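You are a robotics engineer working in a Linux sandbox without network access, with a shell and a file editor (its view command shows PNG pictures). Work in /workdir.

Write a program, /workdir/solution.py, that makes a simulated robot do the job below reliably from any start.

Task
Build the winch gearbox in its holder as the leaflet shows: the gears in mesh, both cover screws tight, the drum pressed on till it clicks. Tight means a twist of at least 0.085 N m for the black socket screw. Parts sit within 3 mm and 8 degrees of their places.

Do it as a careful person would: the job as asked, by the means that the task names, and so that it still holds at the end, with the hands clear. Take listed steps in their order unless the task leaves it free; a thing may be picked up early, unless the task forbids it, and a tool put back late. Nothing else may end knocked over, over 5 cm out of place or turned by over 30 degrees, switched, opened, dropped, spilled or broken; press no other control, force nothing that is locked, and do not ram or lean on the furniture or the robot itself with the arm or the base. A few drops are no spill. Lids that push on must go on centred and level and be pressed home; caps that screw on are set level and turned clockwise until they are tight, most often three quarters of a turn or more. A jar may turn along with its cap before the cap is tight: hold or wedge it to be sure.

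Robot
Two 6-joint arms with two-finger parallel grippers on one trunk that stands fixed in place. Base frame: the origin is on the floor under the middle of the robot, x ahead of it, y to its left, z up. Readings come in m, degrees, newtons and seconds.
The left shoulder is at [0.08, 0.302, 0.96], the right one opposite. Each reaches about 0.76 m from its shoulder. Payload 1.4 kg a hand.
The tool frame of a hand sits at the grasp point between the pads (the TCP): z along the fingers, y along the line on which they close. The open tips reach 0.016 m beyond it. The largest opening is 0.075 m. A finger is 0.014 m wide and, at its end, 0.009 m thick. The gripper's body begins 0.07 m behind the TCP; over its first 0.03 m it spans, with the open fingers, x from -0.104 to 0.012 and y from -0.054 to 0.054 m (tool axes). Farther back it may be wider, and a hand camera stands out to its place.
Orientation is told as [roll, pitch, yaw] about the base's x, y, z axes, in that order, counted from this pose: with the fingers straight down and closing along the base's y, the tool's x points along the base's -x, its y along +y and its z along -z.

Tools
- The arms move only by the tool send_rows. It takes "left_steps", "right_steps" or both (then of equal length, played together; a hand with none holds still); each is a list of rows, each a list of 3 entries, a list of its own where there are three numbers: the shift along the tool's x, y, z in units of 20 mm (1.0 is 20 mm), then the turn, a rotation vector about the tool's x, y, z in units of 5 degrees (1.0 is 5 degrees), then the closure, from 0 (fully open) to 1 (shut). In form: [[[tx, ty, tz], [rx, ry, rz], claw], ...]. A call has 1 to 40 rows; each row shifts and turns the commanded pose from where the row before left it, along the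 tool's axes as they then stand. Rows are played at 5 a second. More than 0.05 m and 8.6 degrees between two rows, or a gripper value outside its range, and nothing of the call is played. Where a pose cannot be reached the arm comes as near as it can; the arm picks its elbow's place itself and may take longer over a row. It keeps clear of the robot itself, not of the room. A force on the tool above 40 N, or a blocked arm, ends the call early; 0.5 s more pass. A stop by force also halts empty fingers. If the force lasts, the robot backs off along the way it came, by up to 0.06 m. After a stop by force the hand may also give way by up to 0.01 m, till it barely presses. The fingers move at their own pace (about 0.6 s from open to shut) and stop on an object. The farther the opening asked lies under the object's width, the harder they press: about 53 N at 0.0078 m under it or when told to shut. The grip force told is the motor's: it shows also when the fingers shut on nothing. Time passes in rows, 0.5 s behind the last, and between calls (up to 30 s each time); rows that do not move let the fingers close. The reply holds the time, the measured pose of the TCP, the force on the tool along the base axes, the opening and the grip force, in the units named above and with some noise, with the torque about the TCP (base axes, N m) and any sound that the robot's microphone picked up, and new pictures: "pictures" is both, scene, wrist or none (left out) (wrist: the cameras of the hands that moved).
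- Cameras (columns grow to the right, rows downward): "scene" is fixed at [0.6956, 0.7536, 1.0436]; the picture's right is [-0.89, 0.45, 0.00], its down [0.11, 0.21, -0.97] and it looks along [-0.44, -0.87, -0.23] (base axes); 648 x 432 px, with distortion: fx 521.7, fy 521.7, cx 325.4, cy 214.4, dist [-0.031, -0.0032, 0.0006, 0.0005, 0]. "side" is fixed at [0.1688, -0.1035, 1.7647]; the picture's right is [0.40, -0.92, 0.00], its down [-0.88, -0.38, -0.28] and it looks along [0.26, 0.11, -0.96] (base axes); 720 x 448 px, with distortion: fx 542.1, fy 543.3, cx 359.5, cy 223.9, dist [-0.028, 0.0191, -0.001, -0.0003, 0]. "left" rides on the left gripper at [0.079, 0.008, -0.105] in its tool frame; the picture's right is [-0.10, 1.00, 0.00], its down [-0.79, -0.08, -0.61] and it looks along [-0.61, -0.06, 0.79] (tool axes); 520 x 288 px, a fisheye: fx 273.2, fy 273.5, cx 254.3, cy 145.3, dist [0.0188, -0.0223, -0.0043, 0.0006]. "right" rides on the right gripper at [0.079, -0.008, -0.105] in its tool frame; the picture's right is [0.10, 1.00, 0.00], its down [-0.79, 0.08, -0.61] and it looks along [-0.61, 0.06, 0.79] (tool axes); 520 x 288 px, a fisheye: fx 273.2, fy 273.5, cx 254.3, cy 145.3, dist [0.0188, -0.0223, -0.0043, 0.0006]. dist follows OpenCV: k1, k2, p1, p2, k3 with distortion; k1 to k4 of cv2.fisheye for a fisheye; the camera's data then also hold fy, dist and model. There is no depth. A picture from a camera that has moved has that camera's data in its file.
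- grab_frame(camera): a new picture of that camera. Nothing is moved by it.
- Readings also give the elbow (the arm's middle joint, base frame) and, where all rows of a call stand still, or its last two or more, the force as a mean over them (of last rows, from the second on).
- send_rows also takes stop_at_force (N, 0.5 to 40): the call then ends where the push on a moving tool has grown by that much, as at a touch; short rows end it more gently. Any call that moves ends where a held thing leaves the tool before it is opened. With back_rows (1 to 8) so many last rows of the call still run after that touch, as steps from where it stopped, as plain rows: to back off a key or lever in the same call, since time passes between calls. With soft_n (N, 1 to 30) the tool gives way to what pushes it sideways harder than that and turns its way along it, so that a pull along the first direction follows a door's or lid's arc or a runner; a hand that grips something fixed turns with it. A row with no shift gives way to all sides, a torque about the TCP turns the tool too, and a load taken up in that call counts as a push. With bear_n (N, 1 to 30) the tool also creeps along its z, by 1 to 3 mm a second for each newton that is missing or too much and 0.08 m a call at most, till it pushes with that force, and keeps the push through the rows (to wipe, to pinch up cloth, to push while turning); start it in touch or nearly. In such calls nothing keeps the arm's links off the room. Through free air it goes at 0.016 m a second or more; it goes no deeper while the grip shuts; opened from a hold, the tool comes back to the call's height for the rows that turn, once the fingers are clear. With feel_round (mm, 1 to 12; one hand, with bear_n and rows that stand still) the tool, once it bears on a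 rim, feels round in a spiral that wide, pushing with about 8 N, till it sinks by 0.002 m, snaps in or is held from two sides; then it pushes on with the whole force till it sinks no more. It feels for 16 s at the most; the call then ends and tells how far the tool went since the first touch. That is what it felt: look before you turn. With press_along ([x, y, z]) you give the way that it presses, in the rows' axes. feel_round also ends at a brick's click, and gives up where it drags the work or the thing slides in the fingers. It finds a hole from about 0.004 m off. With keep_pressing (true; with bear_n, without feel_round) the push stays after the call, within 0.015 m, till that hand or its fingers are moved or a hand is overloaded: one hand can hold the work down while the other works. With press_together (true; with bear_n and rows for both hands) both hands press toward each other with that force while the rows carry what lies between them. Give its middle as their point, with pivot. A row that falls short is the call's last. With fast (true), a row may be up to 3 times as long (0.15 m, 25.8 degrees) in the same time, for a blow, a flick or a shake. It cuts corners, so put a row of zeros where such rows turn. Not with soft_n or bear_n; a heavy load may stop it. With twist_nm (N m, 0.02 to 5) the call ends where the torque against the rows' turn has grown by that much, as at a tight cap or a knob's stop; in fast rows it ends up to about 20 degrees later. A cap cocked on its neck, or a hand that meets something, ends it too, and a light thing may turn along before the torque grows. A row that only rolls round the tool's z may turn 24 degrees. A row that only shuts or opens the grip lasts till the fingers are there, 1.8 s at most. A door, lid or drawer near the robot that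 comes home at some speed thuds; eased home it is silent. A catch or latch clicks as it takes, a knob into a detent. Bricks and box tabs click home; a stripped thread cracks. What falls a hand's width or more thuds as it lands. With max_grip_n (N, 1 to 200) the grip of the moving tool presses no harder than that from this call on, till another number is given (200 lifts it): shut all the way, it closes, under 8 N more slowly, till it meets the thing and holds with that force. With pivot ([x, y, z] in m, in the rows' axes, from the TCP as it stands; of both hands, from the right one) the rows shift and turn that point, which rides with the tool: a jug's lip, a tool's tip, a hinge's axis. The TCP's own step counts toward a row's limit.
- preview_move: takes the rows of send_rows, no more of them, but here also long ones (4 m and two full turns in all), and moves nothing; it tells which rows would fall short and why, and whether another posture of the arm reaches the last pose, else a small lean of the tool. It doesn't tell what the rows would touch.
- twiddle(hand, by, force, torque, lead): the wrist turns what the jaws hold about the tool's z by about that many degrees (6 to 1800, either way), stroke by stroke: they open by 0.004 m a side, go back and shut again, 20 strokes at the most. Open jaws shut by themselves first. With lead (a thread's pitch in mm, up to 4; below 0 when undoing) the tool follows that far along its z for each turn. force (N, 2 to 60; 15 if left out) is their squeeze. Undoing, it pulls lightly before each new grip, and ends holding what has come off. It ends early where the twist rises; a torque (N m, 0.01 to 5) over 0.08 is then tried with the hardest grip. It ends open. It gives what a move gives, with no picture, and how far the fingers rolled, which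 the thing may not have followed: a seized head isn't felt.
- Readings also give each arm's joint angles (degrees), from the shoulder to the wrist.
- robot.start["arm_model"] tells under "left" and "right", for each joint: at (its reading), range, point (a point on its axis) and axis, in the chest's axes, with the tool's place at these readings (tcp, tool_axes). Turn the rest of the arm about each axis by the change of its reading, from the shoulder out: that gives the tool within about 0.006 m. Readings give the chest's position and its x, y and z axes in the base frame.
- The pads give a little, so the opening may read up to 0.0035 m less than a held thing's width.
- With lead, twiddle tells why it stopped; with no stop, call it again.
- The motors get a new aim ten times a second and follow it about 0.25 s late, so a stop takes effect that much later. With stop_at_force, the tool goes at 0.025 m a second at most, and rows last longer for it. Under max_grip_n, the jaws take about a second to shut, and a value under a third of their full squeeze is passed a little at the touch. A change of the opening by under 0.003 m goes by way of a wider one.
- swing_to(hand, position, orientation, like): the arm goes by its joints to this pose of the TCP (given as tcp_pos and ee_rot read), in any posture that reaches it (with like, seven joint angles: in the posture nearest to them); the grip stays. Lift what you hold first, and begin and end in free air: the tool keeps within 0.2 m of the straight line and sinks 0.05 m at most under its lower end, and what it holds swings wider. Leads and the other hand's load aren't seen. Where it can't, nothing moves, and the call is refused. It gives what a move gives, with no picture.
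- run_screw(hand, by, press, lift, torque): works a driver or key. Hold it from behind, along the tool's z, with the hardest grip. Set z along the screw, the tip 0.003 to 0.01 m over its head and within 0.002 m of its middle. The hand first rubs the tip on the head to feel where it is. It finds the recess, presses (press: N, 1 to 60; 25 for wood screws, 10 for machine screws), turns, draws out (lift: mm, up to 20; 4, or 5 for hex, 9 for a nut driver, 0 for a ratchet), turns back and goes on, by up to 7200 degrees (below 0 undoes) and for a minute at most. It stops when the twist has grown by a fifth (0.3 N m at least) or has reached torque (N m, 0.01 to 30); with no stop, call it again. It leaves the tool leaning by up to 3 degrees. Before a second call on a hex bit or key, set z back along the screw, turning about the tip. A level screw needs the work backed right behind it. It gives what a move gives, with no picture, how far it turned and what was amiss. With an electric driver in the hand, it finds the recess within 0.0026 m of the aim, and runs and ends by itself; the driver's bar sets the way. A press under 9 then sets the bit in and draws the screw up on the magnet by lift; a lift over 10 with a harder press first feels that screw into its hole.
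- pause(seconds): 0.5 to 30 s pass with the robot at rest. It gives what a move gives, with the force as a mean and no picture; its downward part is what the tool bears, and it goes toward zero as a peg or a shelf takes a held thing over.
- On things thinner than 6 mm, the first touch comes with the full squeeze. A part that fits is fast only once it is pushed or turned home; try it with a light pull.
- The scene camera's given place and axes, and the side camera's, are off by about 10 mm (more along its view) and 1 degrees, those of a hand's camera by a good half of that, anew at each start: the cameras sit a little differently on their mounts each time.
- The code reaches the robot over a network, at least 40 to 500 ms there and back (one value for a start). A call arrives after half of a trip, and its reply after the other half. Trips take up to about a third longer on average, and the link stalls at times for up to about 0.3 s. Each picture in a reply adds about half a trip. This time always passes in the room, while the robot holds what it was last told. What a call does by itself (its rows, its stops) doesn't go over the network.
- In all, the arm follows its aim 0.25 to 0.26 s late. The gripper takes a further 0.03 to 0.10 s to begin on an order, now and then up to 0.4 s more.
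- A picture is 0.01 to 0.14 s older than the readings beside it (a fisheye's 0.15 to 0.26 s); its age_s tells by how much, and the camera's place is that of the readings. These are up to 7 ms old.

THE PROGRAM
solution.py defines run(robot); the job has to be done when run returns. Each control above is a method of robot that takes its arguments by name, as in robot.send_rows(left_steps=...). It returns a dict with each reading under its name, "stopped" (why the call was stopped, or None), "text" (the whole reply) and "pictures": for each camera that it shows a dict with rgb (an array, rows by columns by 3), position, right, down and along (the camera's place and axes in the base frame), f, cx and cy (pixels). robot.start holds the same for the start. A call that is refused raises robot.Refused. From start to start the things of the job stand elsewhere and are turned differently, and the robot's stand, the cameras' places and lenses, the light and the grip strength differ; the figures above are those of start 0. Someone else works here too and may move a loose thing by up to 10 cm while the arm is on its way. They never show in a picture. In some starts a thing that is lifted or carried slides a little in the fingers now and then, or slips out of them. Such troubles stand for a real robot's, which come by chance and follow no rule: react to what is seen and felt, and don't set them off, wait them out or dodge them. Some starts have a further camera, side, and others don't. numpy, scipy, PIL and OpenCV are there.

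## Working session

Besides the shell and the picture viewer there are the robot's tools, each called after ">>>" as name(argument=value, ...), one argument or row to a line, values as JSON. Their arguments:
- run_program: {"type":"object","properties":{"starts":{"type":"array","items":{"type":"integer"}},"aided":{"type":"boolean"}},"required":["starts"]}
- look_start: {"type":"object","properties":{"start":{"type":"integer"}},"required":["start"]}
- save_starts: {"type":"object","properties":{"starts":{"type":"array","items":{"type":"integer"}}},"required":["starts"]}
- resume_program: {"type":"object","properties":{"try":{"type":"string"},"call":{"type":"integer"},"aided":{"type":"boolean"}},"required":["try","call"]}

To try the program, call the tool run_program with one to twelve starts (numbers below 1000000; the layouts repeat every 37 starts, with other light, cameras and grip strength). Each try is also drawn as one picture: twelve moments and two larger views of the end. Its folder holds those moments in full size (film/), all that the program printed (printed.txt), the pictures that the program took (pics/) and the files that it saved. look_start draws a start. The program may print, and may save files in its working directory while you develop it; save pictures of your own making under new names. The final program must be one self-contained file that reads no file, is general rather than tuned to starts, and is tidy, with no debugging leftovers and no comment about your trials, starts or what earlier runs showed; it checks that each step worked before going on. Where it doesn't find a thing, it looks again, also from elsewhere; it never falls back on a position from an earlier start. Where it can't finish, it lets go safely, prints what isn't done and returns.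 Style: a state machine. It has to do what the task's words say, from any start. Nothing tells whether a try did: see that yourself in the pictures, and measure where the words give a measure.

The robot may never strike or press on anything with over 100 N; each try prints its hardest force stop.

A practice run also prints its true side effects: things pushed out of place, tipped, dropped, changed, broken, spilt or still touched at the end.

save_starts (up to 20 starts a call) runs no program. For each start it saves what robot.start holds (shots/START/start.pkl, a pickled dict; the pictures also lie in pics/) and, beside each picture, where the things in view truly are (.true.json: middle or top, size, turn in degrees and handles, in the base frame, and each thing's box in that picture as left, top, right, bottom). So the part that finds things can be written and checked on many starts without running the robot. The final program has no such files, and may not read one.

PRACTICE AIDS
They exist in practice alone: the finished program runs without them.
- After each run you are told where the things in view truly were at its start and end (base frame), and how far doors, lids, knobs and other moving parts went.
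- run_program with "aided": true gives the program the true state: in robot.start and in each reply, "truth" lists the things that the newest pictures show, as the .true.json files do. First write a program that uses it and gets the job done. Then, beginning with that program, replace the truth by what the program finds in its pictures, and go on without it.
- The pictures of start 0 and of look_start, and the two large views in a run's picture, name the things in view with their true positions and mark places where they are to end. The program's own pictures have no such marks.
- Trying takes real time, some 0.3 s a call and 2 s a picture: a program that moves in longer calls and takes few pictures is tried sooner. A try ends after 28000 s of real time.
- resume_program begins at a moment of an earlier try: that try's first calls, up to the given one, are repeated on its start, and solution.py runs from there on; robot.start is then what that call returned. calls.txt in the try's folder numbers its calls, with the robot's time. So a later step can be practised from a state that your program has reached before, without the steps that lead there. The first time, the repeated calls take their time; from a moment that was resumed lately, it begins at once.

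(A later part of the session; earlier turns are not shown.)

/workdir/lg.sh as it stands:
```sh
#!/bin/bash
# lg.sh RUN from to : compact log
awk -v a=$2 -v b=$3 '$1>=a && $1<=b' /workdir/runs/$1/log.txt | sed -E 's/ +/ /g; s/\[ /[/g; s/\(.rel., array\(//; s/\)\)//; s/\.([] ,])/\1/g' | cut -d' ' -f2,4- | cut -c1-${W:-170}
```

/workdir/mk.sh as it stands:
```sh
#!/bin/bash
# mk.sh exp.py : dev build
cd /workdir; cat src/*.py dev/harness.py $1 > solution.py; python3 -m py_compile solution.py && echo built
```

```bash
cd /workdir && ./mk.sh "dev/jobdev.py ex/e22.py" && cat src/g_plan.py
```

```text
built


# --------------------------------------------------------------------------
# How to take a part, where to put it, and the way there
# --------------------------------------------------------------------------

# A step of the leaflet: the part, its place along the case, and the heights over the table
# at which its foot enters and at which it is seated.
Step = collections.namedtuple('Step', 'kind place entry seat')
LEAFLET = [Step(kind, place, entry * MM, seat * MM) for kind, place, entry, seat in (
    ('bush', IN, 16, 8), ('bush', OUT, 16, 8), ('bush', MID, 16, 8),
    ('short shaft', IN, 21.5, 7.5), ('short shaft', MID, 21.5, 7.5), ('long shaft', OUT, 21.5, 7.5),
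    ('spacer', OUT, 65.5, 21.5), ('orange gear', MID, 50.5, 21.5), ('pinion', IN, 50.5, 21.5),
    ('blue gear', OUT, 65.5, 30.5), ('cover', 0, 65.5, 42),
    ('screw', SCREW_HOLES[0], 48, 42), ('screw', SCREW_HOLES[1], 48, 42), ('drum', OUT, 65.5, 52))]

# How far over a part's foot the fingertips end, its width there, and the most that the
# fingers may lean when it is fitted.
Grip = collections.namedtuple('Grip', 'height width lean')
GRIPS = {kind: Grip(height * MM, width * MM, lean) for kind, height, width, lean in (
    ('bush', 8.4, 17, 25), ('short shaft', 31, 6, 50), ('long shaft', 46, 6, 50), ('spacer', 2, 11, 20),
    ('orange gear', 10.5, 18, 15), ('pinion', 10.5, 11, 15), ('blue gear', 2, 48, 15),
    ('cover', 1, 54, 15), ('screw', 10.7, 10, 25), ('drum', 8, 30, 15))}
# The same for parts on their side or head, with the fingertips a little under that point of the axis.
LYING_GRIPS = {kind: Grip(height * MM, width * MM, lean) for kind, height, width, lean in (
    ('bush', 6.7, 17, 0), ('short shaft', 35, 6, 50), ('long shaft', 50, 6, 50), ('spacer', 1.5, 11, 0),
    ('pinion', 1.5, 18, 0), ('screw', 11.5, 10, 35), ('drum', 17, 30, 0))}
TILTS = (0, 5, -7, 10, 15, -14, 20, 25, 30, 40, 47, 50)
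PORCH = 0.255                       # from this x on, the hand can turn clear of the trunk
TRUNK_SHADE = 0.165                 # short of this x, the trunk is in a hand camera's view
LET_GO = 7 * MM                     # how much wider than a part the fingers open to leave it


def lying(thing):
    return thing.lean > 45 and thing.kind in LYING_GRIPS


def grip_of(thing):
    return (LYING_GRIPS if lying(thing) else GRIPS)[thing.kind]


def grasp_of(thing, yaw, tilt, roll=0.0):
    """The tool's pose for gripping a thing, with the heading counted from the thing's own."""
    grip, slope = grip_of(thing), np.sin(np.radians(abs(roll)))
    point = thing.pose @ at((0, 0), grip.height)
    if lying(thing):
        point[2] = max(point[2] - 4.5 * MM, thing.underside + 0.3 * MM)
    else:
        point[2] = max(point[2], TABLE + 1.2 * MM + (grip.width / 2 + 14 * MM) * slope)
    return tips_at(point, attitude(thing.pose.yaw + yaw, tilt, roll))


def between_pads(thing, tool):
    """The pose in the tool frame that a part takes once the pads have squeezed it."""
    held, height = tool.inv() @ thing.pose, grip_of(thing).height
    R = held.R
    for k in (2, 1) if thing.kind == 'cover' else (2,):
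        R = turn(cross(R[:, k], unit(R[:, k] * [1, 0, 1]))) @ R
    return Pose((held @ at((0, 0), height)) * [1, 0, 1] - R[:, 2] * height, R)


def swivel(arm, pose):
    """The tool's heading, counted from the direction in which the arm reaches out."""
    out = pose.p - arm_base(arm.hand)
    return wrap(pose.yaw - np.degrees(np.arctan2(out[1], out[0])))


def clear_view(arm, relief, pose, points):
    """The share of the points to which the camera has a clear line with the tool at this pose."""
    eye = pose @ arm.mount.p
    return relief.seen(eye, points) * (eye[0] > TRUNK_SHADE)


def rate(arm, relief, pose, widths, rise, sight):
    """How good a pose is by reach, room and the view of the points sight; -inf if impossible."""
    if abs(swivel(arm, pose)) > 125 or posture(arm.hand, pose)[2] < -0.025:
        return -np.inf
    if any(norm(pose.p - other.p) < 0.015 and angle_between(pose.R, other.R) < 20 for other in arm.barred):
        return -np.inf
    spare = arm.spare(pose, rise)
    room = relief.room(pose, *widths) if spare > 3 * MM else 0
    if not room:
        return -np.inf
    view = clear_view(arm, relief, pose.shifted(UP * rise / 2), sight)
    across = max(0, -SIDE[arm.hand] * pose.p[1])
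    return (min(spare / 0.03, 1) + min(np.log(room), 1.8) + 2 * view - (swivel(arm, pose) / 110) ** 2 / 2
            - 5 * across)


class Plan:
    """Which arm takes a thing and how, and the pose in which the thing is to be left."""

    def __init__(self, arm, thing, angles, opening):
        self.arm, self.thing, self.angles, self.opening = arm, thing, angles, opening
        self.width = grip_of(thing).width
        self.merit = self.goal = self.step = None
        self.blind = False          # whether the hand won't see the thing well as it takes it

    def grasp(self):
        return grasp_of(self.thing, *self.angles)

    def held(self):
        return between_pads(self.thing, self.grasp())


def best(plans):
    return max((plan for plan in plans if plan and plan.merit > -np.inf), key=lambda plan: plan.merit, default=None)


def rim_of(thing):
    """Points around a thing where it is gripped."""
    grip = grip_of(thing)
    return ring(grip.width / 2, 0, 8)[0] + thing.pose @ at((0, 0), max(grip.height, 3 * MM))


def plan_grasp(arm, thing, relief, tilt, roll=0, askew=False):
    """The best way for this arm to take the thing with this lean of the fingers, or None."""
    width, sight = grip_of(thing).width, rim_of(thing)
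    if thing.kind == 'cover':
        ways = [(side + skew, abs(skew)) for side in (-90, 90) for skew in (range(-25, 26, 5) if askew else (0,))]
    elif 8 < thing.lean < 172:
        ways = [(end + skew, abs(skew)) for end in (0, 180) for skew in (range(-45, 46, 15) if askew else (0,))]
    else:
        ways = [(yaw, 0) for yaw in range(-180, 180, 6 if askew else 12)]
    for spread in (14 * MM, 8 * MM, 4 * MM)[:2 if thing.upright else 3]:
        plans = []
        for yaw, skew in ways:
            across = (width + 14 * MM * np.sin(np.radians(skew))) / np.cos(np.radians(skew))
            plan = Plan(arm, thing, (yaw, tilt, roll), min(across + spread, OPENING))
            grasp = plan.grasp()
            slant = np.degrees(np.arccos(np.clip(-grasp.R[:, 2] @ thing.pose.R[:, 2], -1, 1)))
            plan.merit = (rate(arm, relief, grasp, (width, plan.opening), 0.02, sight)
                          - 0.04 * (slant + skew + 2 * abs(roll)) + 50 * spread)
            plans.append(plan)
        plan = best(plans)
        if plan:
            plan.blind = not thing.upright or clear_view(arm, relief, plan.grasp().shifted(UP * 0.01), sight) < 0.7
            return plan
    return None


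def plan_goal(plan, held, goals, rise, relief):
    """The merit and the pose of the best of these goals for a part that is held so."""
    arm, widths = plan.arm, (plan.width, plan.width + LET_GO)
    sight = ring(5 * MM, min(rise, 0.01), 8)[0] + goals[0].p
    goals = [goal for goal in goals if abs(swivel(arm, goal @ held.inv())) < 88] or goals
    return max(((rate(arm, relief, goal @ held.inv(), widths, rise, sight), goal) for goal in goals),
               key=lambda rated: rated[0])


def plan_fitting(arms, bench, thing, step):
    """The best way to take a thing straight to its seat, or None."""
    around = bench.relief([thing])
    within = bench.relief([thing] + bench.at_place(step.place))
    seats = [bench.case @ Pose([0, step.place, step.seat], spin(yaw))
             for yaw in range(0, 360, 360 if thing.kind == 'cover' else 12)]
    plans = []
    for arm in arms:
        for tilt in (tilt for tilt in TILTS if abs(tilt - thing.lean) < grip_of(thing).lean + 1):
            plan = plan_grasp(arm, thing, around, tilt)
            if plan and abs((seats[0] @ plan.held().inv()).tilt) < grip_of(thing).lean + 1:
                merit, plan.goal = plan_goal(plan, plan.held(), seats, step.entry - step.seat + 0.015, within)
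                plan.merit, plan.step = plan.merit + merit, step
                if plan.merit > -np.inf and any(p.arm is arm and p.merit > plan.merit for p in plans):
                    break
                plans.append(plan)
    return best(plans)


def free_spots(bench, thing, relief):
    """Some places on the mat with room for the thing and the fingers, the handiest first."""
    taken = (relief.layers[1][::2, ::2] > 0) | ~bench.mat
    free = cv2.distanceTransform(np.uint8(~taken), cv2.DIST_L2, 5)[::4, ::4] * CELL
    spots = CELLS[::4, ::4] + UP * TABLE
    need = min(thing.shape.radius, CASE_HALF[0]) + 0.012
    out = np.min([norm(spots[..., :2] - arm_base(hand)[:2]) for hand in HANDS], 0)
    handy = 0.4 if thing.upright else 0.5
    cost = 3 * abs(out - handy) + norm(spots - thing.pose.p) - 6 * np.minimum(free, need + 0.035)
    kept = []
    for spot in spots[free > need][np.argsort(cost[free > need])]:
        if len(kept) < 14 and all(norm(spot - other) > 0.03 for other in kept):
            kept.append(spot)
    return kept


def leaving(plan, held):
    """The pose over the origin in which to let go of a part, so that it rests as upright as it can."""
    width = plan.width + LET_GO

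    def rated(R):
        part = Thing(plan.thing.kind, Pose([0, 0, 0], R)).on_level(0)
        drop = max(0, (headroom(width) - (part.pose @ held.inv() @ gripper_skin(width))[:, 2]).max() + 0.2 * MM)
        rest = part.rested().lean
        return rest + abs(part.lean - rest) + 3 * drop / MM, part.pose.shifted(UP * drop)

    turns = [np.eye(3)] + [attitude(0, tilt) @ held.R for tilt in range(-28, 46, 2)]
    return min(map(rated, turns), key=lambda option: option[0])[1]


def places_aside(plan, held, bench, relief):
    """Poses on free places of the mat in which to leave a part that is held so.

    One that stays on its side is turned with its foot away from the arm.
    """
    left, skin = leaving(plan, held), plan.thing.shape.skin()
    for spot in free_spots(bench, plan.thing, relief):
        goals = [Pose(spot + left.p, spin(yaw) @ left.R) for yaw in range(-180, 180, 15)]
        goals = [goal for goal in goals if relief.lift(goal @ skin) < 0.5 * MM
                 and (goal.R[2, 2] > 0.7 or goal.R[:2, 2] @ (spot - arm_base(plan.arm.hand))[:2] < 0.02)]
        if goals:
            merit, goal = plan_goal(plan, held, goals, 0.02, relief)
            if merit > -np.inf:
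                yield goal


def plans_aside(arms, bench, thing):
    """Ways to set a thing down on a free place of the mat."""
    relief = bench.relief([thing])
    plans = (list(filter(None, (plan_grasp(arm, thing, relief, tilt) for arm in arms for tilt in TILTS + (-21,))))
             or list(filter(None, (plan_grasp(arm, thing, relief, tilt, roll, True) for arm in arms
                                   for tilt in (-20, -10, 20, 30, 40, 45, 50) for roll in (-10, -5, 0, 5, 10)))))
    for plan in sorted(plans, key=lambda plan: -plan.merit)[:3]:
        for plan.goal in places_aside(plan, plan.held(), bench, relief):
            yield plan


def plan_staging(arms, bench, thing, step):
    """A way to set a thing down where it can be taken up for its step; failing that, to shift a fallen one."""
    for plan in itertools.islice(plans_aside(arms, bench, thing), 8):
        there = Thing(thing.kind, plan.goal).rested()
        if plan_fitting(arms, bench.with_moved(thing, there), there, step):
            return plan
    return None if thing.upright else next(plans_aside(arms, bench, thing), None)


def plan_step(arms, bench, step):
    """The next thing to do for a step of the leaflet, or None."""
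    things = bench.of_kind(step.kind)
    for rider in bench.loose if step.kind == 'cover' else ():
        if rider.underside > things[0].underside + MM and covers(things[0].pose, CASE_HALF, rider.middle):
            return next(plans_aside(arms, bench, rider), None)
    reversible = [thing for thing in things if thing.kind in REVERSIBLE and not thing.upright]
    for planner in (plan_fitting, plan_staging):
        for choice in (things, reversible):
            plan = best(planner(arms, bench, thing, step) for thing in choice)
            if plan:
                return plan
            for thing in reversible:
                thing.reverse()
    return None


def plan_views(arms, bench, thing):
    """An arm, and two poses from which it has the thing in clear view from different sides."""
    relief, middle, options = bench.relief([thing]), thing.middle, []
    for arm in arms:
        views, ahead = [], -swivel(arm, Pose(middle))
        for yaw, tilt in itertools.product(range(-100, 101, 20), (0, -15, 20)):
            R = attitude(ahead + yaw, tilt)
            line_of_sight = R @ arm.mount.R @ unit(np.array([0, -0.22, 1]))
            for away in (0.18, 0.21, 0.25):
                point = middle - line_of_sight * away - R @ arm.mount.p
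                pose = within_reach(arm, Pose(np.maximum(point, (PORCH, -1, 0)), R))
                x, y, z = (pose @ arm.mount).inv() @ middle
                framed = abs(x) < 0.6 * z and -0.42 * z < y < (0.25 if abs(x) < 0.12 * z else -0.08) * z
                if framed and arm.spare(pose) > 0 and relief.lift(pose @ gripper_skin(OPENING)) < -0.012:
                    views.append((3 * clear_view(arm, relief, pose, rim_of(thing)) - 8 * z - (yaw / 110) ** 2 / 2
                                  - 0.01 * abs(tilt) - 5 * max(0, -SIDE[arm.hand] * pose.p[1]), yaw, pose))
                    break
        options += [(a[0] + b[0] + min(abs(a[1] - b[1]), 80) / 50, arm, [a[2], b[2]])
                    for a, b in itertools.combinations(views, 2)]
    if not options:
        raise Trouble(f'there is no view of the {thing.kind}')
    return max(options, key=lambda option: option[0])[1:]


def within_reach(arm, pose):
    """The pose, drawn toward the middle of the arm's range as far as it needs to be reached."""
    base = arm_base(arm.hand)
    middle = at(base + 0.33 * unit(unit(at(pose.p - base, 0)) + [0.5, 0, 0]), min(pose.p[2] + 0.02, TABLE + 0.14))
    for _ in range(12):
        lack = 4 * MM - arm.spare(pose)
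        if lack < 0:
            break
        pose = pose.shifted(unit(middle - pose.p) * min(lack + 2 * MM, 0.03))
    return pose


def between(arm, start, goal):
    """Poses on the line from start to goal, between which the wrist turns the way that it can."""
    turns = swivel(arm, start), swivel(arm, goal)
    leans = np.array([[start.tilt, start.roll], [goal.tilt, goal.roll]])
    count = 2 + int(max(norm(goal.p - start.p) / 0.035, norm(leans[1] - leans[0]) / 6,
                        (abs(turns[1] - turns[0]) + abs(wrap(goal.yaw - turns[1] - start.yaw + turns[0]))) / 9))
    for share in np.linspace(0, 1, count):
        point = start.p + (goal.p - start.p) * share
        yaw = turns[0] + (turns[1] - turns[0]) * share - swivel(arm, Pose(point))
        yield Pose(point, attitude(yaw, *(leans[0] + (leans[1] - leans[0]) * share)))


def way_over(arm, start, goal, relief, skin):
    """Poses on a level way from over start to over goal, on which the skin clears everything.

    Close to the trunk the hand does not turn: it goes straight out from there, and straight in.
    """
    porches = [pose.shifted([max(0, PORCH - pose.p[0]) * (pose.p[2] < TRUNK[:, 2].max()), 0, 0]) for pose in (start, goal)]
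    course = [start, *between(arm, *porches), goal]
    level = TABLE
    for _ in range(3):
        poses = [within_reach(arm, Pose(at(pose.p, max(pose.p[2], level)), pose.R)) for pose in course]
        lacks = [relief.lift(pose @ skin) + 0.012 for pose in poses]
        if max(lacks) < MM:
            break
        level = max(max(level, pose.p[2]) + lack for pose, lack in zip(poses, lacks) if lack > 0)
    return poses


def way_up(arm, pose, level):
    """Poses from this one up to a level, as straight as the arm's reach allows, in growing steps."""
    poses, step = [pose], 4 * MM
    while (height := pose.p[2] + step) < level:
        pose = Pose(at(poses[-1].p, height), pose.R)
        poses.append(within_reach(arm, pose))
        step = min(1.3 * step, 0.018)
    return poses


def head_grasp(screw, yaw):
    """The tool's pose for turning a screw in the cover by its head."""
    return Pose(at(screw.pose.p, TABLE + POST_TOP + Cover.height + 2.5 * MM + HEEL[2]), attitude(yaw, 0))


def plan_turning(arms, bench, screw):
    """The arm, and the headings from and to which its upright fingers can turn a screw clockwise."""
    relief, width = bench.relief([screw]), GRIPS['screw'].width
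    point = head_grasp(screw, 0).p
    yaws, options = np.arange(-130, 131, 10), []
    for arm in arms:
        ahead = -swivel(arm, Pose(point))
        merits = np.array([rate(arm, relief, head_grasp(screw, ahead + yaw), (width, width + 9 * MM), 0.02,
                                point[None]) for yaw in yaws])
        options += [(merits[k:k + count].mean() + 0.5 * count, arm, ahead + yaws[k + count - 1], ahead + yaws[k])
                    for count in range(4, 14) for k in range(len(yaws) - count + 1)]
    merit, *plan = max(options, key=lambda option: option[0])
    if merit == -np.inf:
        raise Trouble('there is no room to turn the screw')
    return plan


class Hunt:
    """Where a hole may lie around its measured place, given where a part did not go in."""
    SPOTS = np.stack(np.meshgrid(*[np.arange(-16, 17) * 0.25 * MM] * 2, [0], indexing='ij'), -1)[:, :, 0]
    CAPTURE = 0.9 * MM

    def __init__(self, yaw, doubt):
        """The pads centre a part from the sides, so there is more doubt along the heading yaw."""
        local = self.SPOTS @ spin(yaw) / doubt
        self.odds = np.exp(-norm(local / (1, 0.7, 1)) ** 2 / 2) + 0.08 * np.exp(-norm(local / (2.5, 1.5, 1)) ** 2 / 2)

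    def missed(self, offset):
        self.odds *= 1 - 0.85 * np.exp(-(norm(self.SPOTS - at(offset, 0)) / self.CAPTURE) ** 4)

    def chances(self):
        return cv2.GaussianBlur(self.odds, (0, 0), 2.4).ravel()

    def best(self):
        return self.SPOTS.reshape(-1, 3)[self.chances().argmax()]

    def promising(self, offset):
        away, chances = norm(self.SPOTS - at(offset, 0)).ravel(), self.chances()
        return away.min() < MM and chances[away.argmin()] > 0.25 * chances.max()
```

>>> run_program(
  starts=[78,79,83,85],
  aided=true,
)

```text
start 78: the program ran to its end; ended at 1058 s after 442 calls; force stops 0; side effects: none; picture: runs/034_start78/film.png
truly, at the start (base frame, m): bronze bush middle [0.607, 0.184, 0.747], turned -150.0 degrees; short steel shaft middle [0.523, 0.174, 0.769], turned -86.0 degrees; bronze bush middle [0.5, 0.226, 0.747], turned 59.0 degrees; short steel shaft middle [0.526, 0.14, 0.769], turned -86.0 degrees; bronze bush middle [0.622, -0.011, 0.747], turned -15.0 degrees; long steel shaft middle [0.528, 0.106, 0.777], turned -86.0 degrees; black spacer middle [0.507, -0.097, 0.744], turned 67.0 degrees; orange double gear middle [0.349, -0.015, 0.749], turned -124.0 degrees; white pinion middle [0.434, 0.203, 0.749], turned -37.0 degrees; blue output gear middle [0.437, -0.211, 0.744], turned -78.0 degrees; clear gearbox cover middle [0.618, -0.111, 0.753], turned -93.0 degrees; black socket screw middle [0.409, -0.107, 0.748], turned -75.0 degrees; black socket screw middle [0.489, -0.271, 0.748], turned 30.0 degrees; red winch drum middle [0.351, -0.116, 0.751], turned -39.0 degrees; teal mailer right front ear middle [0.361, 0.6, 0.741], turned to -0.0 degrees (shut 90.0, open 0.0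); teal mailer right inner wall middle [0.438, 0.534, 0.741], turned to -0.0 degrees (shut 90.0, open 0.0)
truly, at the end (base frame, m): bronze bush middle [0.43, -0.021, 0.755], turned -151.0 degrees; short steel shaft middle [0.43, 0.039, 0.769], turned 127.0 degrees; bronze bush middle [0.43, 0.039, 0.755], turned -35.0 degrees; bronze bush middle [0.43, 0.009, 0.755], turned -86.0 degrees; orange double gear middle [0.43, 0.009, 0.771], turned -172.0 degrees; white pinion middle [0.43, 0.039, 0.771], turned -131.0 degrees; blue output gear middle [0.43, -0.021, 0.775], turned 8.0 degrees; clear gearbox cover middle [0.43, 0.001, 0.785], turned -91.0 degrees; black socket screw middle [0.43, -0.057, 0.786], turned 109.0 degrees; black socket screw middle [0.43, 0.059, 0.786], turned -35.0 degrees; red winch drum middle [0.43, -0.021, 0.803], turned 20.0 degrees; teal mailer right inner wall middle [0.438, 0.534, 0.741], turned to -0.0 degrees (shut 90.0, open 0.0); teal mailer right wall top middle [0.438, 0.563, 0.741], turned to -0.0 degrees (shut 90.0, open 0.0); teal mailer right outer wall middle [0.438, 0.592, 0.741], turned to -0.0 degrees (shut 90.0, open 0.0); address label middle [0.546, 0.39, 0.815], turned -90.0 degrees; teal mailer right back ear middle [0.514, 0.6, 0.741], turned to 0.0 degrees (shut 90.0, open 0.0)
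truly, parts that move: teal mailer right front ear turns from 90 (shut) to 0 (open) degrees: -0 at the start, -0 to -0 on the way, -0 at the end; teal mailer right inner wall turns from 90 (shut) to 0 (open) degrees: -0 at the start, -0 to -0 on the way, -0 at the end; teal mailer right wall top turns from 90 (shut) to 0 (open) degrees: -0 at the start, -0 to -0 on the way, -0 at the end; teal mailer right outer wall turns from 90 (shut) to 0 (open) degrees: -0 at the start, -0 to -0 on the way, -0 at the end; teal mailer right back ear turns from 90 (shut) to 0 (open) degrees: 0 at the start, 0 to 0 on the way, 0 at the end
approach: the pinion is not where it was

start 79: the program ran to its end; ended at 1667 s after 628 calls; force stops 0; side effects: none; picture: runs/034_start79/film.png
truly, at the start (base frame, m): bronze bush middle [0.444, 0.189, 0.747], turned 160.0 degrees; short steel shaft middle [0.556, 0.22, 0.769], turned -88.0 degrees; bronze bush middle [0.293, 0.293, 0.747], turned 148.0 degrees; short steel shaft middle [0.557, 0.186, 0.769], turned -88.0 degrees; bronze bush middle [0.401, 0.123, 0.747], turned -151.0 degrees; long steel shaft middle [0.558, 0.152, 0.777], turned -88.0 degrees; black spacer middle [0.297, 0.008, 0.744], turned 20.0 degrees; orange double gear middle [0.338, -0.153, 0.749], turned -21.0 degrees; white pinion middle [0.62, -0.023, 0.749], turned 30.0 degrees; blue output gear middle [0.264, 0.097, 0.744], turned 126.0 degrees; clear gearbox cover middle [0.55, -0.135, 0.753], turned -92.0 degrees; black socket screw middle [0.637, -0.087, 0.748], turned -89.0 degrees; black socket screw middle [0.483, 0.278, 0.748], turned -177.0 degrees; red winch drum middle [0.426, -0.133, 0.751], turned 6.0 degrees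; address label middle [0.496, 0.39, 0.815], turned -90.0 degrees; label feeder middle [0.541, 0.39, 0.777], turned -90.0 degrees
truly, at the end (base frame, m): bronze bush middle [0.382, 0.008, 0.759], turned 111.0 degrees; short steel shaft middle [0.38, 0.036, 0.77], turned -68.0 degrees; bronze bush middle [0.38, 0.038, 0.756], turned 55.0 degrees; short steel shaft middle [0.387, 0.007, 0.768], turned -97.0 degrees; bronze bush middle [0.378, -0.02, 0.762], turned -143.0 degrees; long steel shaft middle [0.39, -0.034, 0.761], turned -139.0 degrees; black spacer middle [0.392, -0.024, 0.761], turned -47.0 degrees; orange double gear middle [0.391, 0.006, 0.775], turned 63.0 degrees; white pinion middle [0.38, 0.036, 0.772], turned 179.0 degrees; blue output gear middle [0.434, -0.025, 0.747], turned 59.0 degrees; clear gearbox cover middle [0.38, -0.025, 0.788], turned 91.0 degrees; black socket screw middle [0.637, -0.087, 0.748], turned -89.0 degrees; black socket screw middle [0.483, 0.278, 0.748], turned -177.0 degrees; red winch drum middle [0.426, -0.133, 0.751], turned 6.0 degrees; teal mailer right front ear middle [0.311, 0.6, 0.741], turned to -0.0 degrees (shut 90.0, open 0.0); teal mailer right inner wall middle [0.388, 0.534, 0.741], turned to -0.0 degrees (shut 90.0, open 0.0)
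truly, parts that move: teal mailer right front ear turns from 90 (shut) to 0 (open) degrees: -0 at the start, -0 to -0 on the way, -0 at the end; teal mailer right inner wall turns from 90 (shut) to 0 (open) degrees: -0 at the start, -0 to -0 on the way, -0 at the end
grip: the short shaft is not where it was
approach: the orange gear is not where it was
take_again: the fingers stand 0 mm apart on the cover
choose: no way was found to take the screw
choose: no way was found to take the screw
choose: no way was found to take the screw
choose: no way was found to take the screw
choose: no way was found to take the screw
choose: no way was found to take the screw
choose: no way was found to take the screw
choose: no way was found to take the screw
choose: no way was found to take the drum
choose: no way was found to take the drum
choose: no way was found to take the drum
choose: no way was found to take the drum

start 83: the program ran to its end; ended at 1182 s after 514 calls; force stops 0; side effects: none; picture: runs/034_start83/film.png
truly, at the start (base frame, m): bronze bush middle [0.45, 0.194, 0.747], turned -152.0 degrees; short steel shaft middle [0.484, 0.102, 0.769], turned -88.0 degrees; bronze bush middle [0.561, -0.02, 0.747], turned 154.0 degrees; short steel shaft middle [0.485, 0.068, 0.769], turned -88.0 degrees; bronze bush middle [0.406, 0.001, 0.747], turned 116.0 degrees; long steel shaft middle [0.486, 0.034, 0.777], turned -88.0 degrees; black spacer middle [0.316, 0.021, 0.744], turned -10.0 degrees; orange double gear middle [0.408, -0.319, 0.749], turned -40.0 degrees; white pinion middle [0.579, 0.082, 0.749], turned 145.0 degrees; blue output gear middle [0.237, -0.185, 0.744], turned -118.0 degrees; clear gearbox cover middle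 [0.547, -0.197, 0.753], turned -75.0 degrees; black socket screw middle [0.228, 0.004, 0.748], turned -69.0 degrees; black socket screw middle [0.231, -0.272, 0.748], turned -70.0 degrees; red winch drum middle [0.437, -0.17, 0.751], turned -121.0 degrees; teal mailer right inner wall middle [0.338, 0.434, 0.741], turned to -0.0 degrees (shut 90.0, open 0.0); teal mailer right wall top middle [0.338, 0.463, 0.741], turned to -0.0 degrees (shut 90.0, open 0.0)
truly, at the end (base frame, m): bronze bush middle [0.329, -0.093, 0.755], turned -113.0 degrees; short steel shaft middle [0.329, -0.093, 0.77], turned -107.0 degrees; bronze bush middle [0.339, -0.132, 0.764], turned 88.0 degrees; short steel shaft middle [0.335, -0.059, 0.767], turned -59.0 degrees; bronze bush middle [0.331, -0.061, 0.759], turned 137.0 degrees; long steel shaft middle [0.362, -0.132, 0.764], turned 89.0 degrees; black spacer middle [0.355, -0.132, 0.763], turned -91.0 degrees; orange double gear middle [0.329, -0.093, 0.771], turned 71.0 degrees; white pinion middle [0.338, -0.057, 0.773], turned -108.0 degrees; blue output gear middle [0.367, -0.132, 0.764], turned -88.0 degrees; clear gearbox cover middle [0.33, -0.121, 0.791], turned -90.0 degrees; black socket screw middle [0.228, 0.004, 0.748], turned -69.0 degrees; black socket screw middle [0.231, -0.272, 0.748], turned -70.0 degrees; red winch drum middle [0.437, -0.17, 0.751], turned -121.0 degrees; teal mailer right front ear middle [0.262, 0.499, 0.741], turned to -0.0 degrees (shut 90.0, open 0.0); teal mailer right inner wall middle [0.338, 0.434, 0.741], turned to -0.0 degrees (shut 90.0, open 0.0)
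truly, parts that move: teal mailer right inner wall turns from 90 (shut) to 0 (open) degrees: -0 at the start, -0 to -0 on the way, -0 at the end; teal mailer right wall top turns from 90 (shut) to 0 (open) degrees: -0 at the start, -0 to -0 on the way, -0 at the end; teal mailer right front ear turns from 90 (shut) to 0 (open) degrees: -0 at the start, -0 to -0 on the way, -0 at the end
thread: the bush does not go in
take_again: the fingers stand 7 mm apart on the cover
feel: the cover is not at its place
take_again: the cover does not go down to its seat
not done: the cover
not done: the screw
not done: the screw
not done: the drum

start 85: the program ran to its end; ended at 861 s after 391 calls; force stops 0; side effects: none; picture: runs/034_start85/film.png
truly, at the start (base frame, m): bronze bush middle [0.301, 0.144, 0.747], turned 59.0 degrees; short steel shaft middle [0.551, 0.292, 0.769], turned -92.0 degrees; bronze bush middle [0.454, 0.051, 0.747], turned 135.0 degrees; short steel shaft middle [0.55, 0.258, 0.769], turned -92.0 degrees; bronze bush middle [0.392, 0.269, 0.747], turned 71.0 degrees; long steel shaft middle [0.549, 0.224, 0.777], turned -92.0 degrees; black spacer middle [0.294, 0.071, 0.744], turned -2.0 degrees; orange double gear middle [0.352, -0.095, 0.749], turned 130.0 degrees; white pinion middle [0.444, 0.213, 0.749], turned 30.0 degrees; blue output gear middle [0.423, -0.185, 0.744], turned -165.0 degrees; clear gearbox cover middle [0.54, -0.065, 0.753], turned -90.0 degrees; black socket screw middle [0.322, 0.212, 0.748], turned 172.0 degrees; black socket screw middle [0.467, 0.037, 0.748], turned 169.0 degrees; red winch drum middle [0.601, 0.041, 0.751], turned 92.0 degrees; purple gearbox case middle [0.38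, 0.05, 0.763], turned -90.0 degrees; cover rest middle [0.54, -0.062, 0.745], turned -90.0 degrees
truly, at the end (base frame, m): bronze bush middle [0.381, 0.088, 0.755], turned 20.0 degrees; short steel shaft middle [0.381, 0.088, 0.769], turned -56.0 degrees; bronze bush middle [0.381, 0.059, 0.755], turned 117.0 degrees; short steel shaft middle [0.381, 0.059, 0.769], turned 162.0 degrees; bronze bush middle [0.381, 0.029, 0.755], turned 116.0 degrees; long steel shaft middle [0.381, 0.029, 0.777], turned -28.0 degrees; black spacer middle [0.381, 0.029, 0.766], turned 34.0 degrees; orange double gear middle [0.381, 0.059, 0.771], turned 177.0 degrees; white pinion middle [0.381, 0.088, 0.771], turned -28.0 degrees; blue output gear middle [0.381, 0.029, 0.775], turned -107.0 degrees; clear gearbox cover middle [0.381, 0.051, 0.785], turned -90.0 degrees; black socket screw middle [0.38, 0.108, 0.786], turned -40.0 degrees; black socket screw middle [0.38, -0.008, 0.786], turned 16.0 degrees; red winch drum middle [0.381, 0.029, 0.803], turned 57.0 degrees; address label middle [0.496, 0.44, 0.815], turned -90.0 degrees; teal mailer right inner wall middle [0.388, 0.584, 0.741], turned to -0.0 degrees (shut 90.0, open 0.0)
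truly, parts that move: teal mailer right inner wall turns from 90 (shut) to 0 (open) degrees: -0 at the start, -0 to -0 on the way, -0 at the end
```

```bash
cd /workdir; W=190 ./lg.sh 034_start79 15 130
```

```text
15 travel move 18 [489 321.2 868 ] F [4 -1 0] w 75.10 
17 travel move 21 [398.7 203.3 869.7] F [-1 -1 1] w 75.10 
19 travel move 11 [299 251.8 880.7] F [0 -1 1] w 75.10 
21 travel move 17 [240.4 430.8 950.6] F [0 -0 1] w 75.10 
22 travel move 24 [289.4 -59.5 881.4] F [2 1 0] w 74.90 
24 travel move 10 [404.1 -69.5 870.6] F [-6 -4 -0] w 74.90 
26 travel move 11 [528.3 -110.1 879.3] F [-3 -0 -0] w 74.90 
28 travel move 16 [539.1 -249.1 882 ] F [-8 -1 -1] w 74.90 
30 travel move 18 [488.8 -317.8 869.3] F [0 0 2] w 74.90 
32 travel move 21 [399.1 -199 870.4] F [-0 -1 1] w 74.90 
34 travel move 11 [298.9 -245.6 880.4] F [-0 0 0] w 74.90 
35 case [400.2 0.1 740 ] 0.03 block [579.8 134.9 740 ] cover [570 -136 750] long shaft [579 152 748] short shaft [577 220 748] short shaft [578 186 748] orange gear [357 -152 740] blue gear 
35 == choose bush
35 plan bush [313.4 292.4 740 ] left (0, 0, 0) 31.00 goal [400.2 38.1 748 ] -96 step 8.46 tilt 0
35 == approach bush
36 travel move 17 [239.2 -428.9 950.7] F [0 -2 1] w 74.90 
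37 travel move 15 [315.5 291.8 778.6] F [-0 -0 2] w 30.60 
38 look approach [-1.6 0.4 1.6] 
38 see_thing [313.8 292.9 740 ] d [0 0 0 0.5 0.6 -0 ] share 0.45 ([0.293, 0.293, 0.747], 0, 148.0)
38 likeness 0.80
38 == grip bush
39 descend move 3 [315.5 292.6 770.2] F [-1 -0 2] w 30.60 
40 look grip [-0.1 0.3 -0.1] 
40 see_thing [313.7 293.3 740 ] d [0 0 0 -0.1 0.3 -0 ] share 0.43 ([0.293, 0.293, 0.747], 0, 148.0)
40 likeness 0.84
41 descend move 2 [314.6 293 764.6] F [1 1 2] w 30.60 
42 close_on set_opening 2 [314.3 293.2 764.3] F [-2 -0 2] w 15.50 
43 look close_on [-0.6 -0.5 -0 ] 
43 close_on [313.2 292.6 740 ] d [0 -0 0 -0.2 -0.1 -0 ] share 0.52 ([0.293, 0.292, 0.747], 0, 148.0)
43 == carry bush
44 travel move 32 [0.3, 0.2, 31 ] F [-1 -1 1] w 15.50 
45 look carry [-0.3 1.4 -1.5] 
45 see_case [400.3 0.1 740 ] d [0 -0 0.1 0 -0 -0 ] share 0.66 
45 == thread bush
46 hover move 9 [-0.1, 1 , 20.4] F [0 -0 0] w 15.50 
47 look thread [0.4 -0.1 -0.2] [0.4 1 20.2]
48 thread sink touch 13 [1.1, 0.4, 14.5] F [-1 1 1] w 15.50 STOP 
49 twist_in wiggle 8 [1.8, 0.8, 13.8] F [-1 -1 6] w 15.50 
50 twist_in wiggle 8 [1.7, 0.6, 13.2] F [-3 -2 10] w 15.50 
51 hover move 13 [0 , 0.8, 20.5] F [-2 2 0] w 15.50 
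52 look thread [-0.3 0.2 0.1] [-0.2 1 20.6]
53 thread sink touch 13 [0.3, 1.5, 14.6] F [0 -2 2] w 15.50 STOP 
54 twist_in wiggle 8 [0.4, 1.7, 13.7] F [-4 2 6] w 15.50 
55 twist_in wiggle 8 [0.2, 1.8, 13 ] F [-3 0 11] w 15.50 
56 hover move 13 [-0.2, -0.4, 20.4] F [-1 -0 2] w 15.50 
57 look thread [0 0.1 -0.2] [-0.1 -0.3 20.2]
58 thread sink touch 13 [0.5, -0.2, 14.5] F [-2 1 1] w 15.50 STOP 
59 twist_in wiggle 8 [-0 , -0.6, 10 ] F [-3 3 1] w 15.50 
60 twist_in sink touch 6 [0.7, -0.5, 8.2] F [-0 0 2] w 15.50 STOP 
60 == seat bush
61 let_go set_opening 2 [1 , -0.2, 8.1] F [-2 2 1] w 23.40 
61 == inspect bush
62 rise shift 8 [401.7 38.7 800.3] F [0 -2 -3] w 23.40 
63 look inspect [0.1 -0.1 -0.6] 
63 see_case [400.7 -0.2 740 ] d [0 0 -0.1 0.4 -0.3 -0 ] share 0.68 
63 inspect [400.7 37.9 748.5] d [0.2 0.3 -0 0.5 -0.2 0.5] share 0.37 ([0.381, 0.038, 0.755], 0, 52.0)
63 likeness 0.10
63 == choose bush
63 plan bush [420.4 124.2 740 ] left (-24, -7, 0) 31.00 goal [400.7 -22.2 748 ] 36 step 9.46 tilt -7
63 == approach bush
64 travel move 27 [422.2 125.1 780 ] F [-1 0 1] w 30.40 
65 look approach [0.4 0.4 -0.3] 
65 see_thing [421 123 740] d [0 0 0 0.6 -1.2 -0 ] share 0.61 ([0.401, 0.123, 0.747], 0, -151.0)
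65 likeness 0.87
65 == grip bush
66 descend move 3 [423 123.2 773.2] F [-1 -0 2] w 30.40 
67 look grip [0.4 0.6 0.1] 
67 see_thing [421.1 123.1 740 ] d [0 0 0 0.1 0.1 -0 ] share 0.73 ([0.401, 0.123, 0.747], 0, -151.0)
67 likeness 0.92
68 descend move 3 [422 123.6 764.7] F [-0 0 2] w 30.40 
69 close_on set_opening 2 [421.2 123.2 763.8] F [-1 1 2] w 15.30 
70 look close_on [0.6 1.1 -0.2] 
70 close_on [421.6 124.5 740 ] d [-0 -0.1 -0 0.1 -0.1 -0 ] share 0.43 ([0.402, 0.124, 0.747], 0, -151.0)
70 == carry bush
71 travel move 24 [-0.9, -0.4, 30.1] F [1 -1 0] w 15.30 
72 look carry [-0.6 0.8 -1.5] 
72 see_case [400.6 -0.1 740 ] d [-0 0 -0.1 -0 0.1 0 ] share 0.69 
72 == thread bush
73 hover move 8 [0.1, -0 , 20.7] F [0 0 1] w 15.30 
74 look thread [-0.3 -0.3 0.1] [-0.2 -0.2 20.7]
75 thread sink touch 13 [-0.7, -0.7, 14.5] F [0 -0 0] w 15.30 STOP 
76 twist_in wiggle 8 [-0.3, -0.7, 9.6] F [5 -3 0] w 15.30 
77 twist_in sink touch 6 [-0.9, -0.8, 9.1] F [-4 2 2] w 15.30 STOP 
77 == seat bush
78 let_go set_opening 2 [0.1, -1.5, 9.1] F [-1 1 1] w 24.50 
78 == inspect bush
79 rise shift 8 [398.5 -22.3 800.2] F [2 -0 -2] w 24.50 
80 look inspect [1.6 1.5 -0.8] 
80 see_case [400.3 -0.3 740 ] d [-0 -0 0 -0.3 -0.2 -0 ] share 0.66 
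80 inspect [400.5 -22.4 747.4] d [0.2 -0.2 -0 -0.1 -0.3 -0.6] share 0.59 ([0.38, -0.023, 0.755], 0, -93.0)
80 likeness 0.56
80 == choose bush
80 plan bush [463.3 189.2 740 ] left (-12, 0, 0) 31.00 goal [400.3 7.7 748 ] -60 step 10.28 tilt 0
80 == approach bush
81 travel move 22 [463.4 188 778.5] F [-1 1 1] w 31.40 
82 look approach [-0.1 -0.5 0.7] 
82 see_thing [463.6 189.4 740 ] d [0 0 0 0.3 0.2 0 ] share 0.50 ([0.444, 0.189, 0.747], 0, 160.0)
82 likeness 0.82
82 == grip bush
83 descend move 3 [464.7 188.3 771.5] F [-1 -0 1] w 31.40 
84 look grip [0 -0.2 0.1] 
84 see_thing [463.6 189.3 740 ] d [0 0 0 0 -0.1 -0 ] share 0.46 ([0.444, 0.189, 0.747], 0, 160.0)
84 likeness 0.90
85 descend move 3 [463.9 189.5 765 ] F [-2 0 2] w 31.40 
86 close_on set_opening 2 [464.4 189.5 764.6] F [-4 1 1] w 15.30 
87 look close_on [-0.1 0.1 -0.3] 
87 close_on [464.1 189.8 740 ] d [-0 -0.1 0 0.3 0.1 0 ] share 0.49 ([0.444, 0.189, 0.747], 0, 160.0)
87 == carry bush
88 travel move 23 [-1.1, 0.4, 28.6] F [-4 4 -0] w 15.30 
89 look carry [-0.4 0.4 -1.3] 
89 see_case [400.5 -0.4 740 ] d [-0 -0 0.2 0.2 -0.1 -0 ] share 0.67 
89 == thread bush
90 hover move 8 [-0.9, 0.8, 18 ] F [-0 -1 1] w 15.30 
91 look thread [0.3 0.2 -0.1] [-0.7 1.1 17.9]
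92 thread sink touch 11 [0.4, 1.1, 8.6] F [-1 -1 1] w 15.30 STOP 
92 == seat bush
93 let_go set_opening 2 [0.8, 1.4, 8.5] F [-3 2 1] w 24.50 
93 == inspect bush
94 rise shift 8 [399.3 9.1 799.5] F [0 -1 -1] w 24.50 
95 look inspect [0.6 0.7 -1 ] 
95 see_case [400.5 -0 740 ] d [-0 -0 0 0 0.4 -0 ] share 0.61 
95 inspect [400.7 7.9 747.1] d [-0.4 -0 0 0.3 0.3 -0.9] share 0.65 ([0.38, 0.009, 0.755], 0, 111.0)
95 likeness 0.38
95 == choose short shaft
95 plan short shaft [576.5 219.9 748 ] left (-120, 5, 0) 20.00 goal [400.4 38 747.5] -96 step 8.25 tilt 5
95 == approach short shaft
96 travel move 22 [577.6 219.4 818.3] F [-5 1 0] w 20.20 
97 look approach [-0.9 -0.5 1.3] 
97 see_block True [576.1 220.7 748 ] [-0.4 0.8 0 ] ([0.556, 0.22, 0.769], 0, -88.0)
97 == grip short shaft
98 descend move 5 [575.2 220.7 802.2] F [-6 1 -0] w 20.20 
99 look grip [0.2 0.2 -0.2] 
99 see_block True [576.1 220.7 748 ] [-0 -0 0] ([0.556, 0.22, 0.769], 0, -88.0)
100 descend move 3 [577.5 221.3 796.3] F [-1 0 0] w 20.20 
101 close_on set_opening 2 [577.6 220.3 795.6] F [-3 1 1] w 4.20 
102 look close_on [-0.3 0.7 -0.2] 
102 == carry short shaft
103 travel move 22 [-3.1, -3.5, 37.4] F [-0 0 0] w 4.10 
104 look carry [0.1 -0.6 -0.8] 
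104 see_case [400.3 0.1 740 ] d [-0 0 -0.1 -0.2 0.1 -0 ] share 0.57 
104 == thread short shaft
105 hover move 9 [-0.6, 0.2, 25.8] F [-0 0 1] w 4.10 
106 look thread [0.1 0.1 -0.3] [-0.6 0.3 25.5]
107 thread sink touch 17 [0.5, 0.8, 7.9] F [-3 2 1] w 4.10 STOP 
107 == seat short shaft
108 let_go set_opening 2 [0.7, 0.4, 7.7] F [-2 1 1] w 13.50 
108 == inspect short shaft
109 rise shift 8 [399.8 41.1 822.8] F [0 -1 -2] w 13.50 
110 look inspect [0.5 0.9 -0.6] 
110 see_case [400.3 0.1 740 ] d [-0 -0 -0.1 -0.1 0 0 ] share 0.55 
110 inspect [400.2 38 747.5] d [0.2 0.2 0 -0 -0.1 -0 ] share 0.47 ([0.38, 0.039, 0.769], 0, -64.0)
110 likeness 0.04
110 == choose short shaft
110 plan short shaft [577.5 186.7 748 ] left (96, 0, 0) 20.00 goal [400.3 8.1 747.5] -36 step 9.45 tilt 0
110 == approach short shaft
112 travel move 53 [578.5 188.6 817.8] F [-5 0 0] w 20.30 
113 look approach [-1.4 -1 1.5] 
113 see_block True [577.3 185.8 748 ] [-0.2 -0.9 0 ] ([0.557, 0.186, 0.769], 0, -88.0)
113 == grip short shaft
114 descend move 5 [578.1 187.5 804.2] F [2 -0 1] w 20.30 
115 look grip [0.3 0.8 0.2] 
115 see_block True [577.2 185.8 748 ] [-0.1 -0 0 ] ([0.557, 0.186, 0.769], 0, -88.0)
115 !! TROUBLE the short shaft is not where it was
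115 == recover short shaft
116 recover set_opening 2 [578.3 188.2 803.9] F [-1 0 1] w 20.30 
116 == search short shaft
117 travel move 32 [455 226.5 879.6] F [-6 2 -1] w 75.10 
118 look views_from [-0.4 1 1.1] 
119 travel move 20 [506.2 209.2 879.1] F [-1 -0 0] w 75.10 
120 look views_from [-1 -0.7 0.5] 
121 travel move 34 [502.1 213.3 879.6] F [-1 -1 0] w 75.10 
122 look views_from [-0.9 -0.4 1.3] 
122 found short shaft [577.2 185.8 769.5] 0 0 ([0.557, 0.186, 0.769], 0, -88.0) examine
122 == examine short shaft
123 travel move 34 [557.3 191.3 820.5] F [-5 2 1] w 75.10 
124 look views_from [-3.7 0.8 0.3] 
126 travel move 41 [569.4 187.6 816.8] F [-6 1 0] w 75.10 
127 look views_from [-3.9 -0.2 0.5] 
127 see_block False [577.2 185.8 748 ] [0 0 0] ([0.557, 0.186, 0.769], 0, -88.0)
127 see_block True [577.6 185.9 748 ] [0.1 0.7 0 ] ([0.557, 0.186, 0.769], 0, -88.0)
127 found short shaft [577.6 185.9 769.5] 0 0 ([0.557, 0.186, 0.769], 0, -88.0) choose
127 == choose short shaft
127 plan short shaft [577.6 185.9 748 ] left (-12, 15, 0) 20.00 goal [400.3 8.1 747.5] -36 step 9.35 tilt 15
127 == approach short shaft
128 travel move 27 [576.7 186.6 830.6] F [0 -1 -0] w 20.00 
129 look approach [0.5 -0.5 1 ] 
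129 see_block True [577.7 185.6 748 ] [0.1 -0.3 0 ] ([0.557, 0.186, 0.769], 0, -88.0)
129 == grip short shaft
130 descend move 8 [576.9 186.1 802 ] F [3 -1 1] w 20.00 
```

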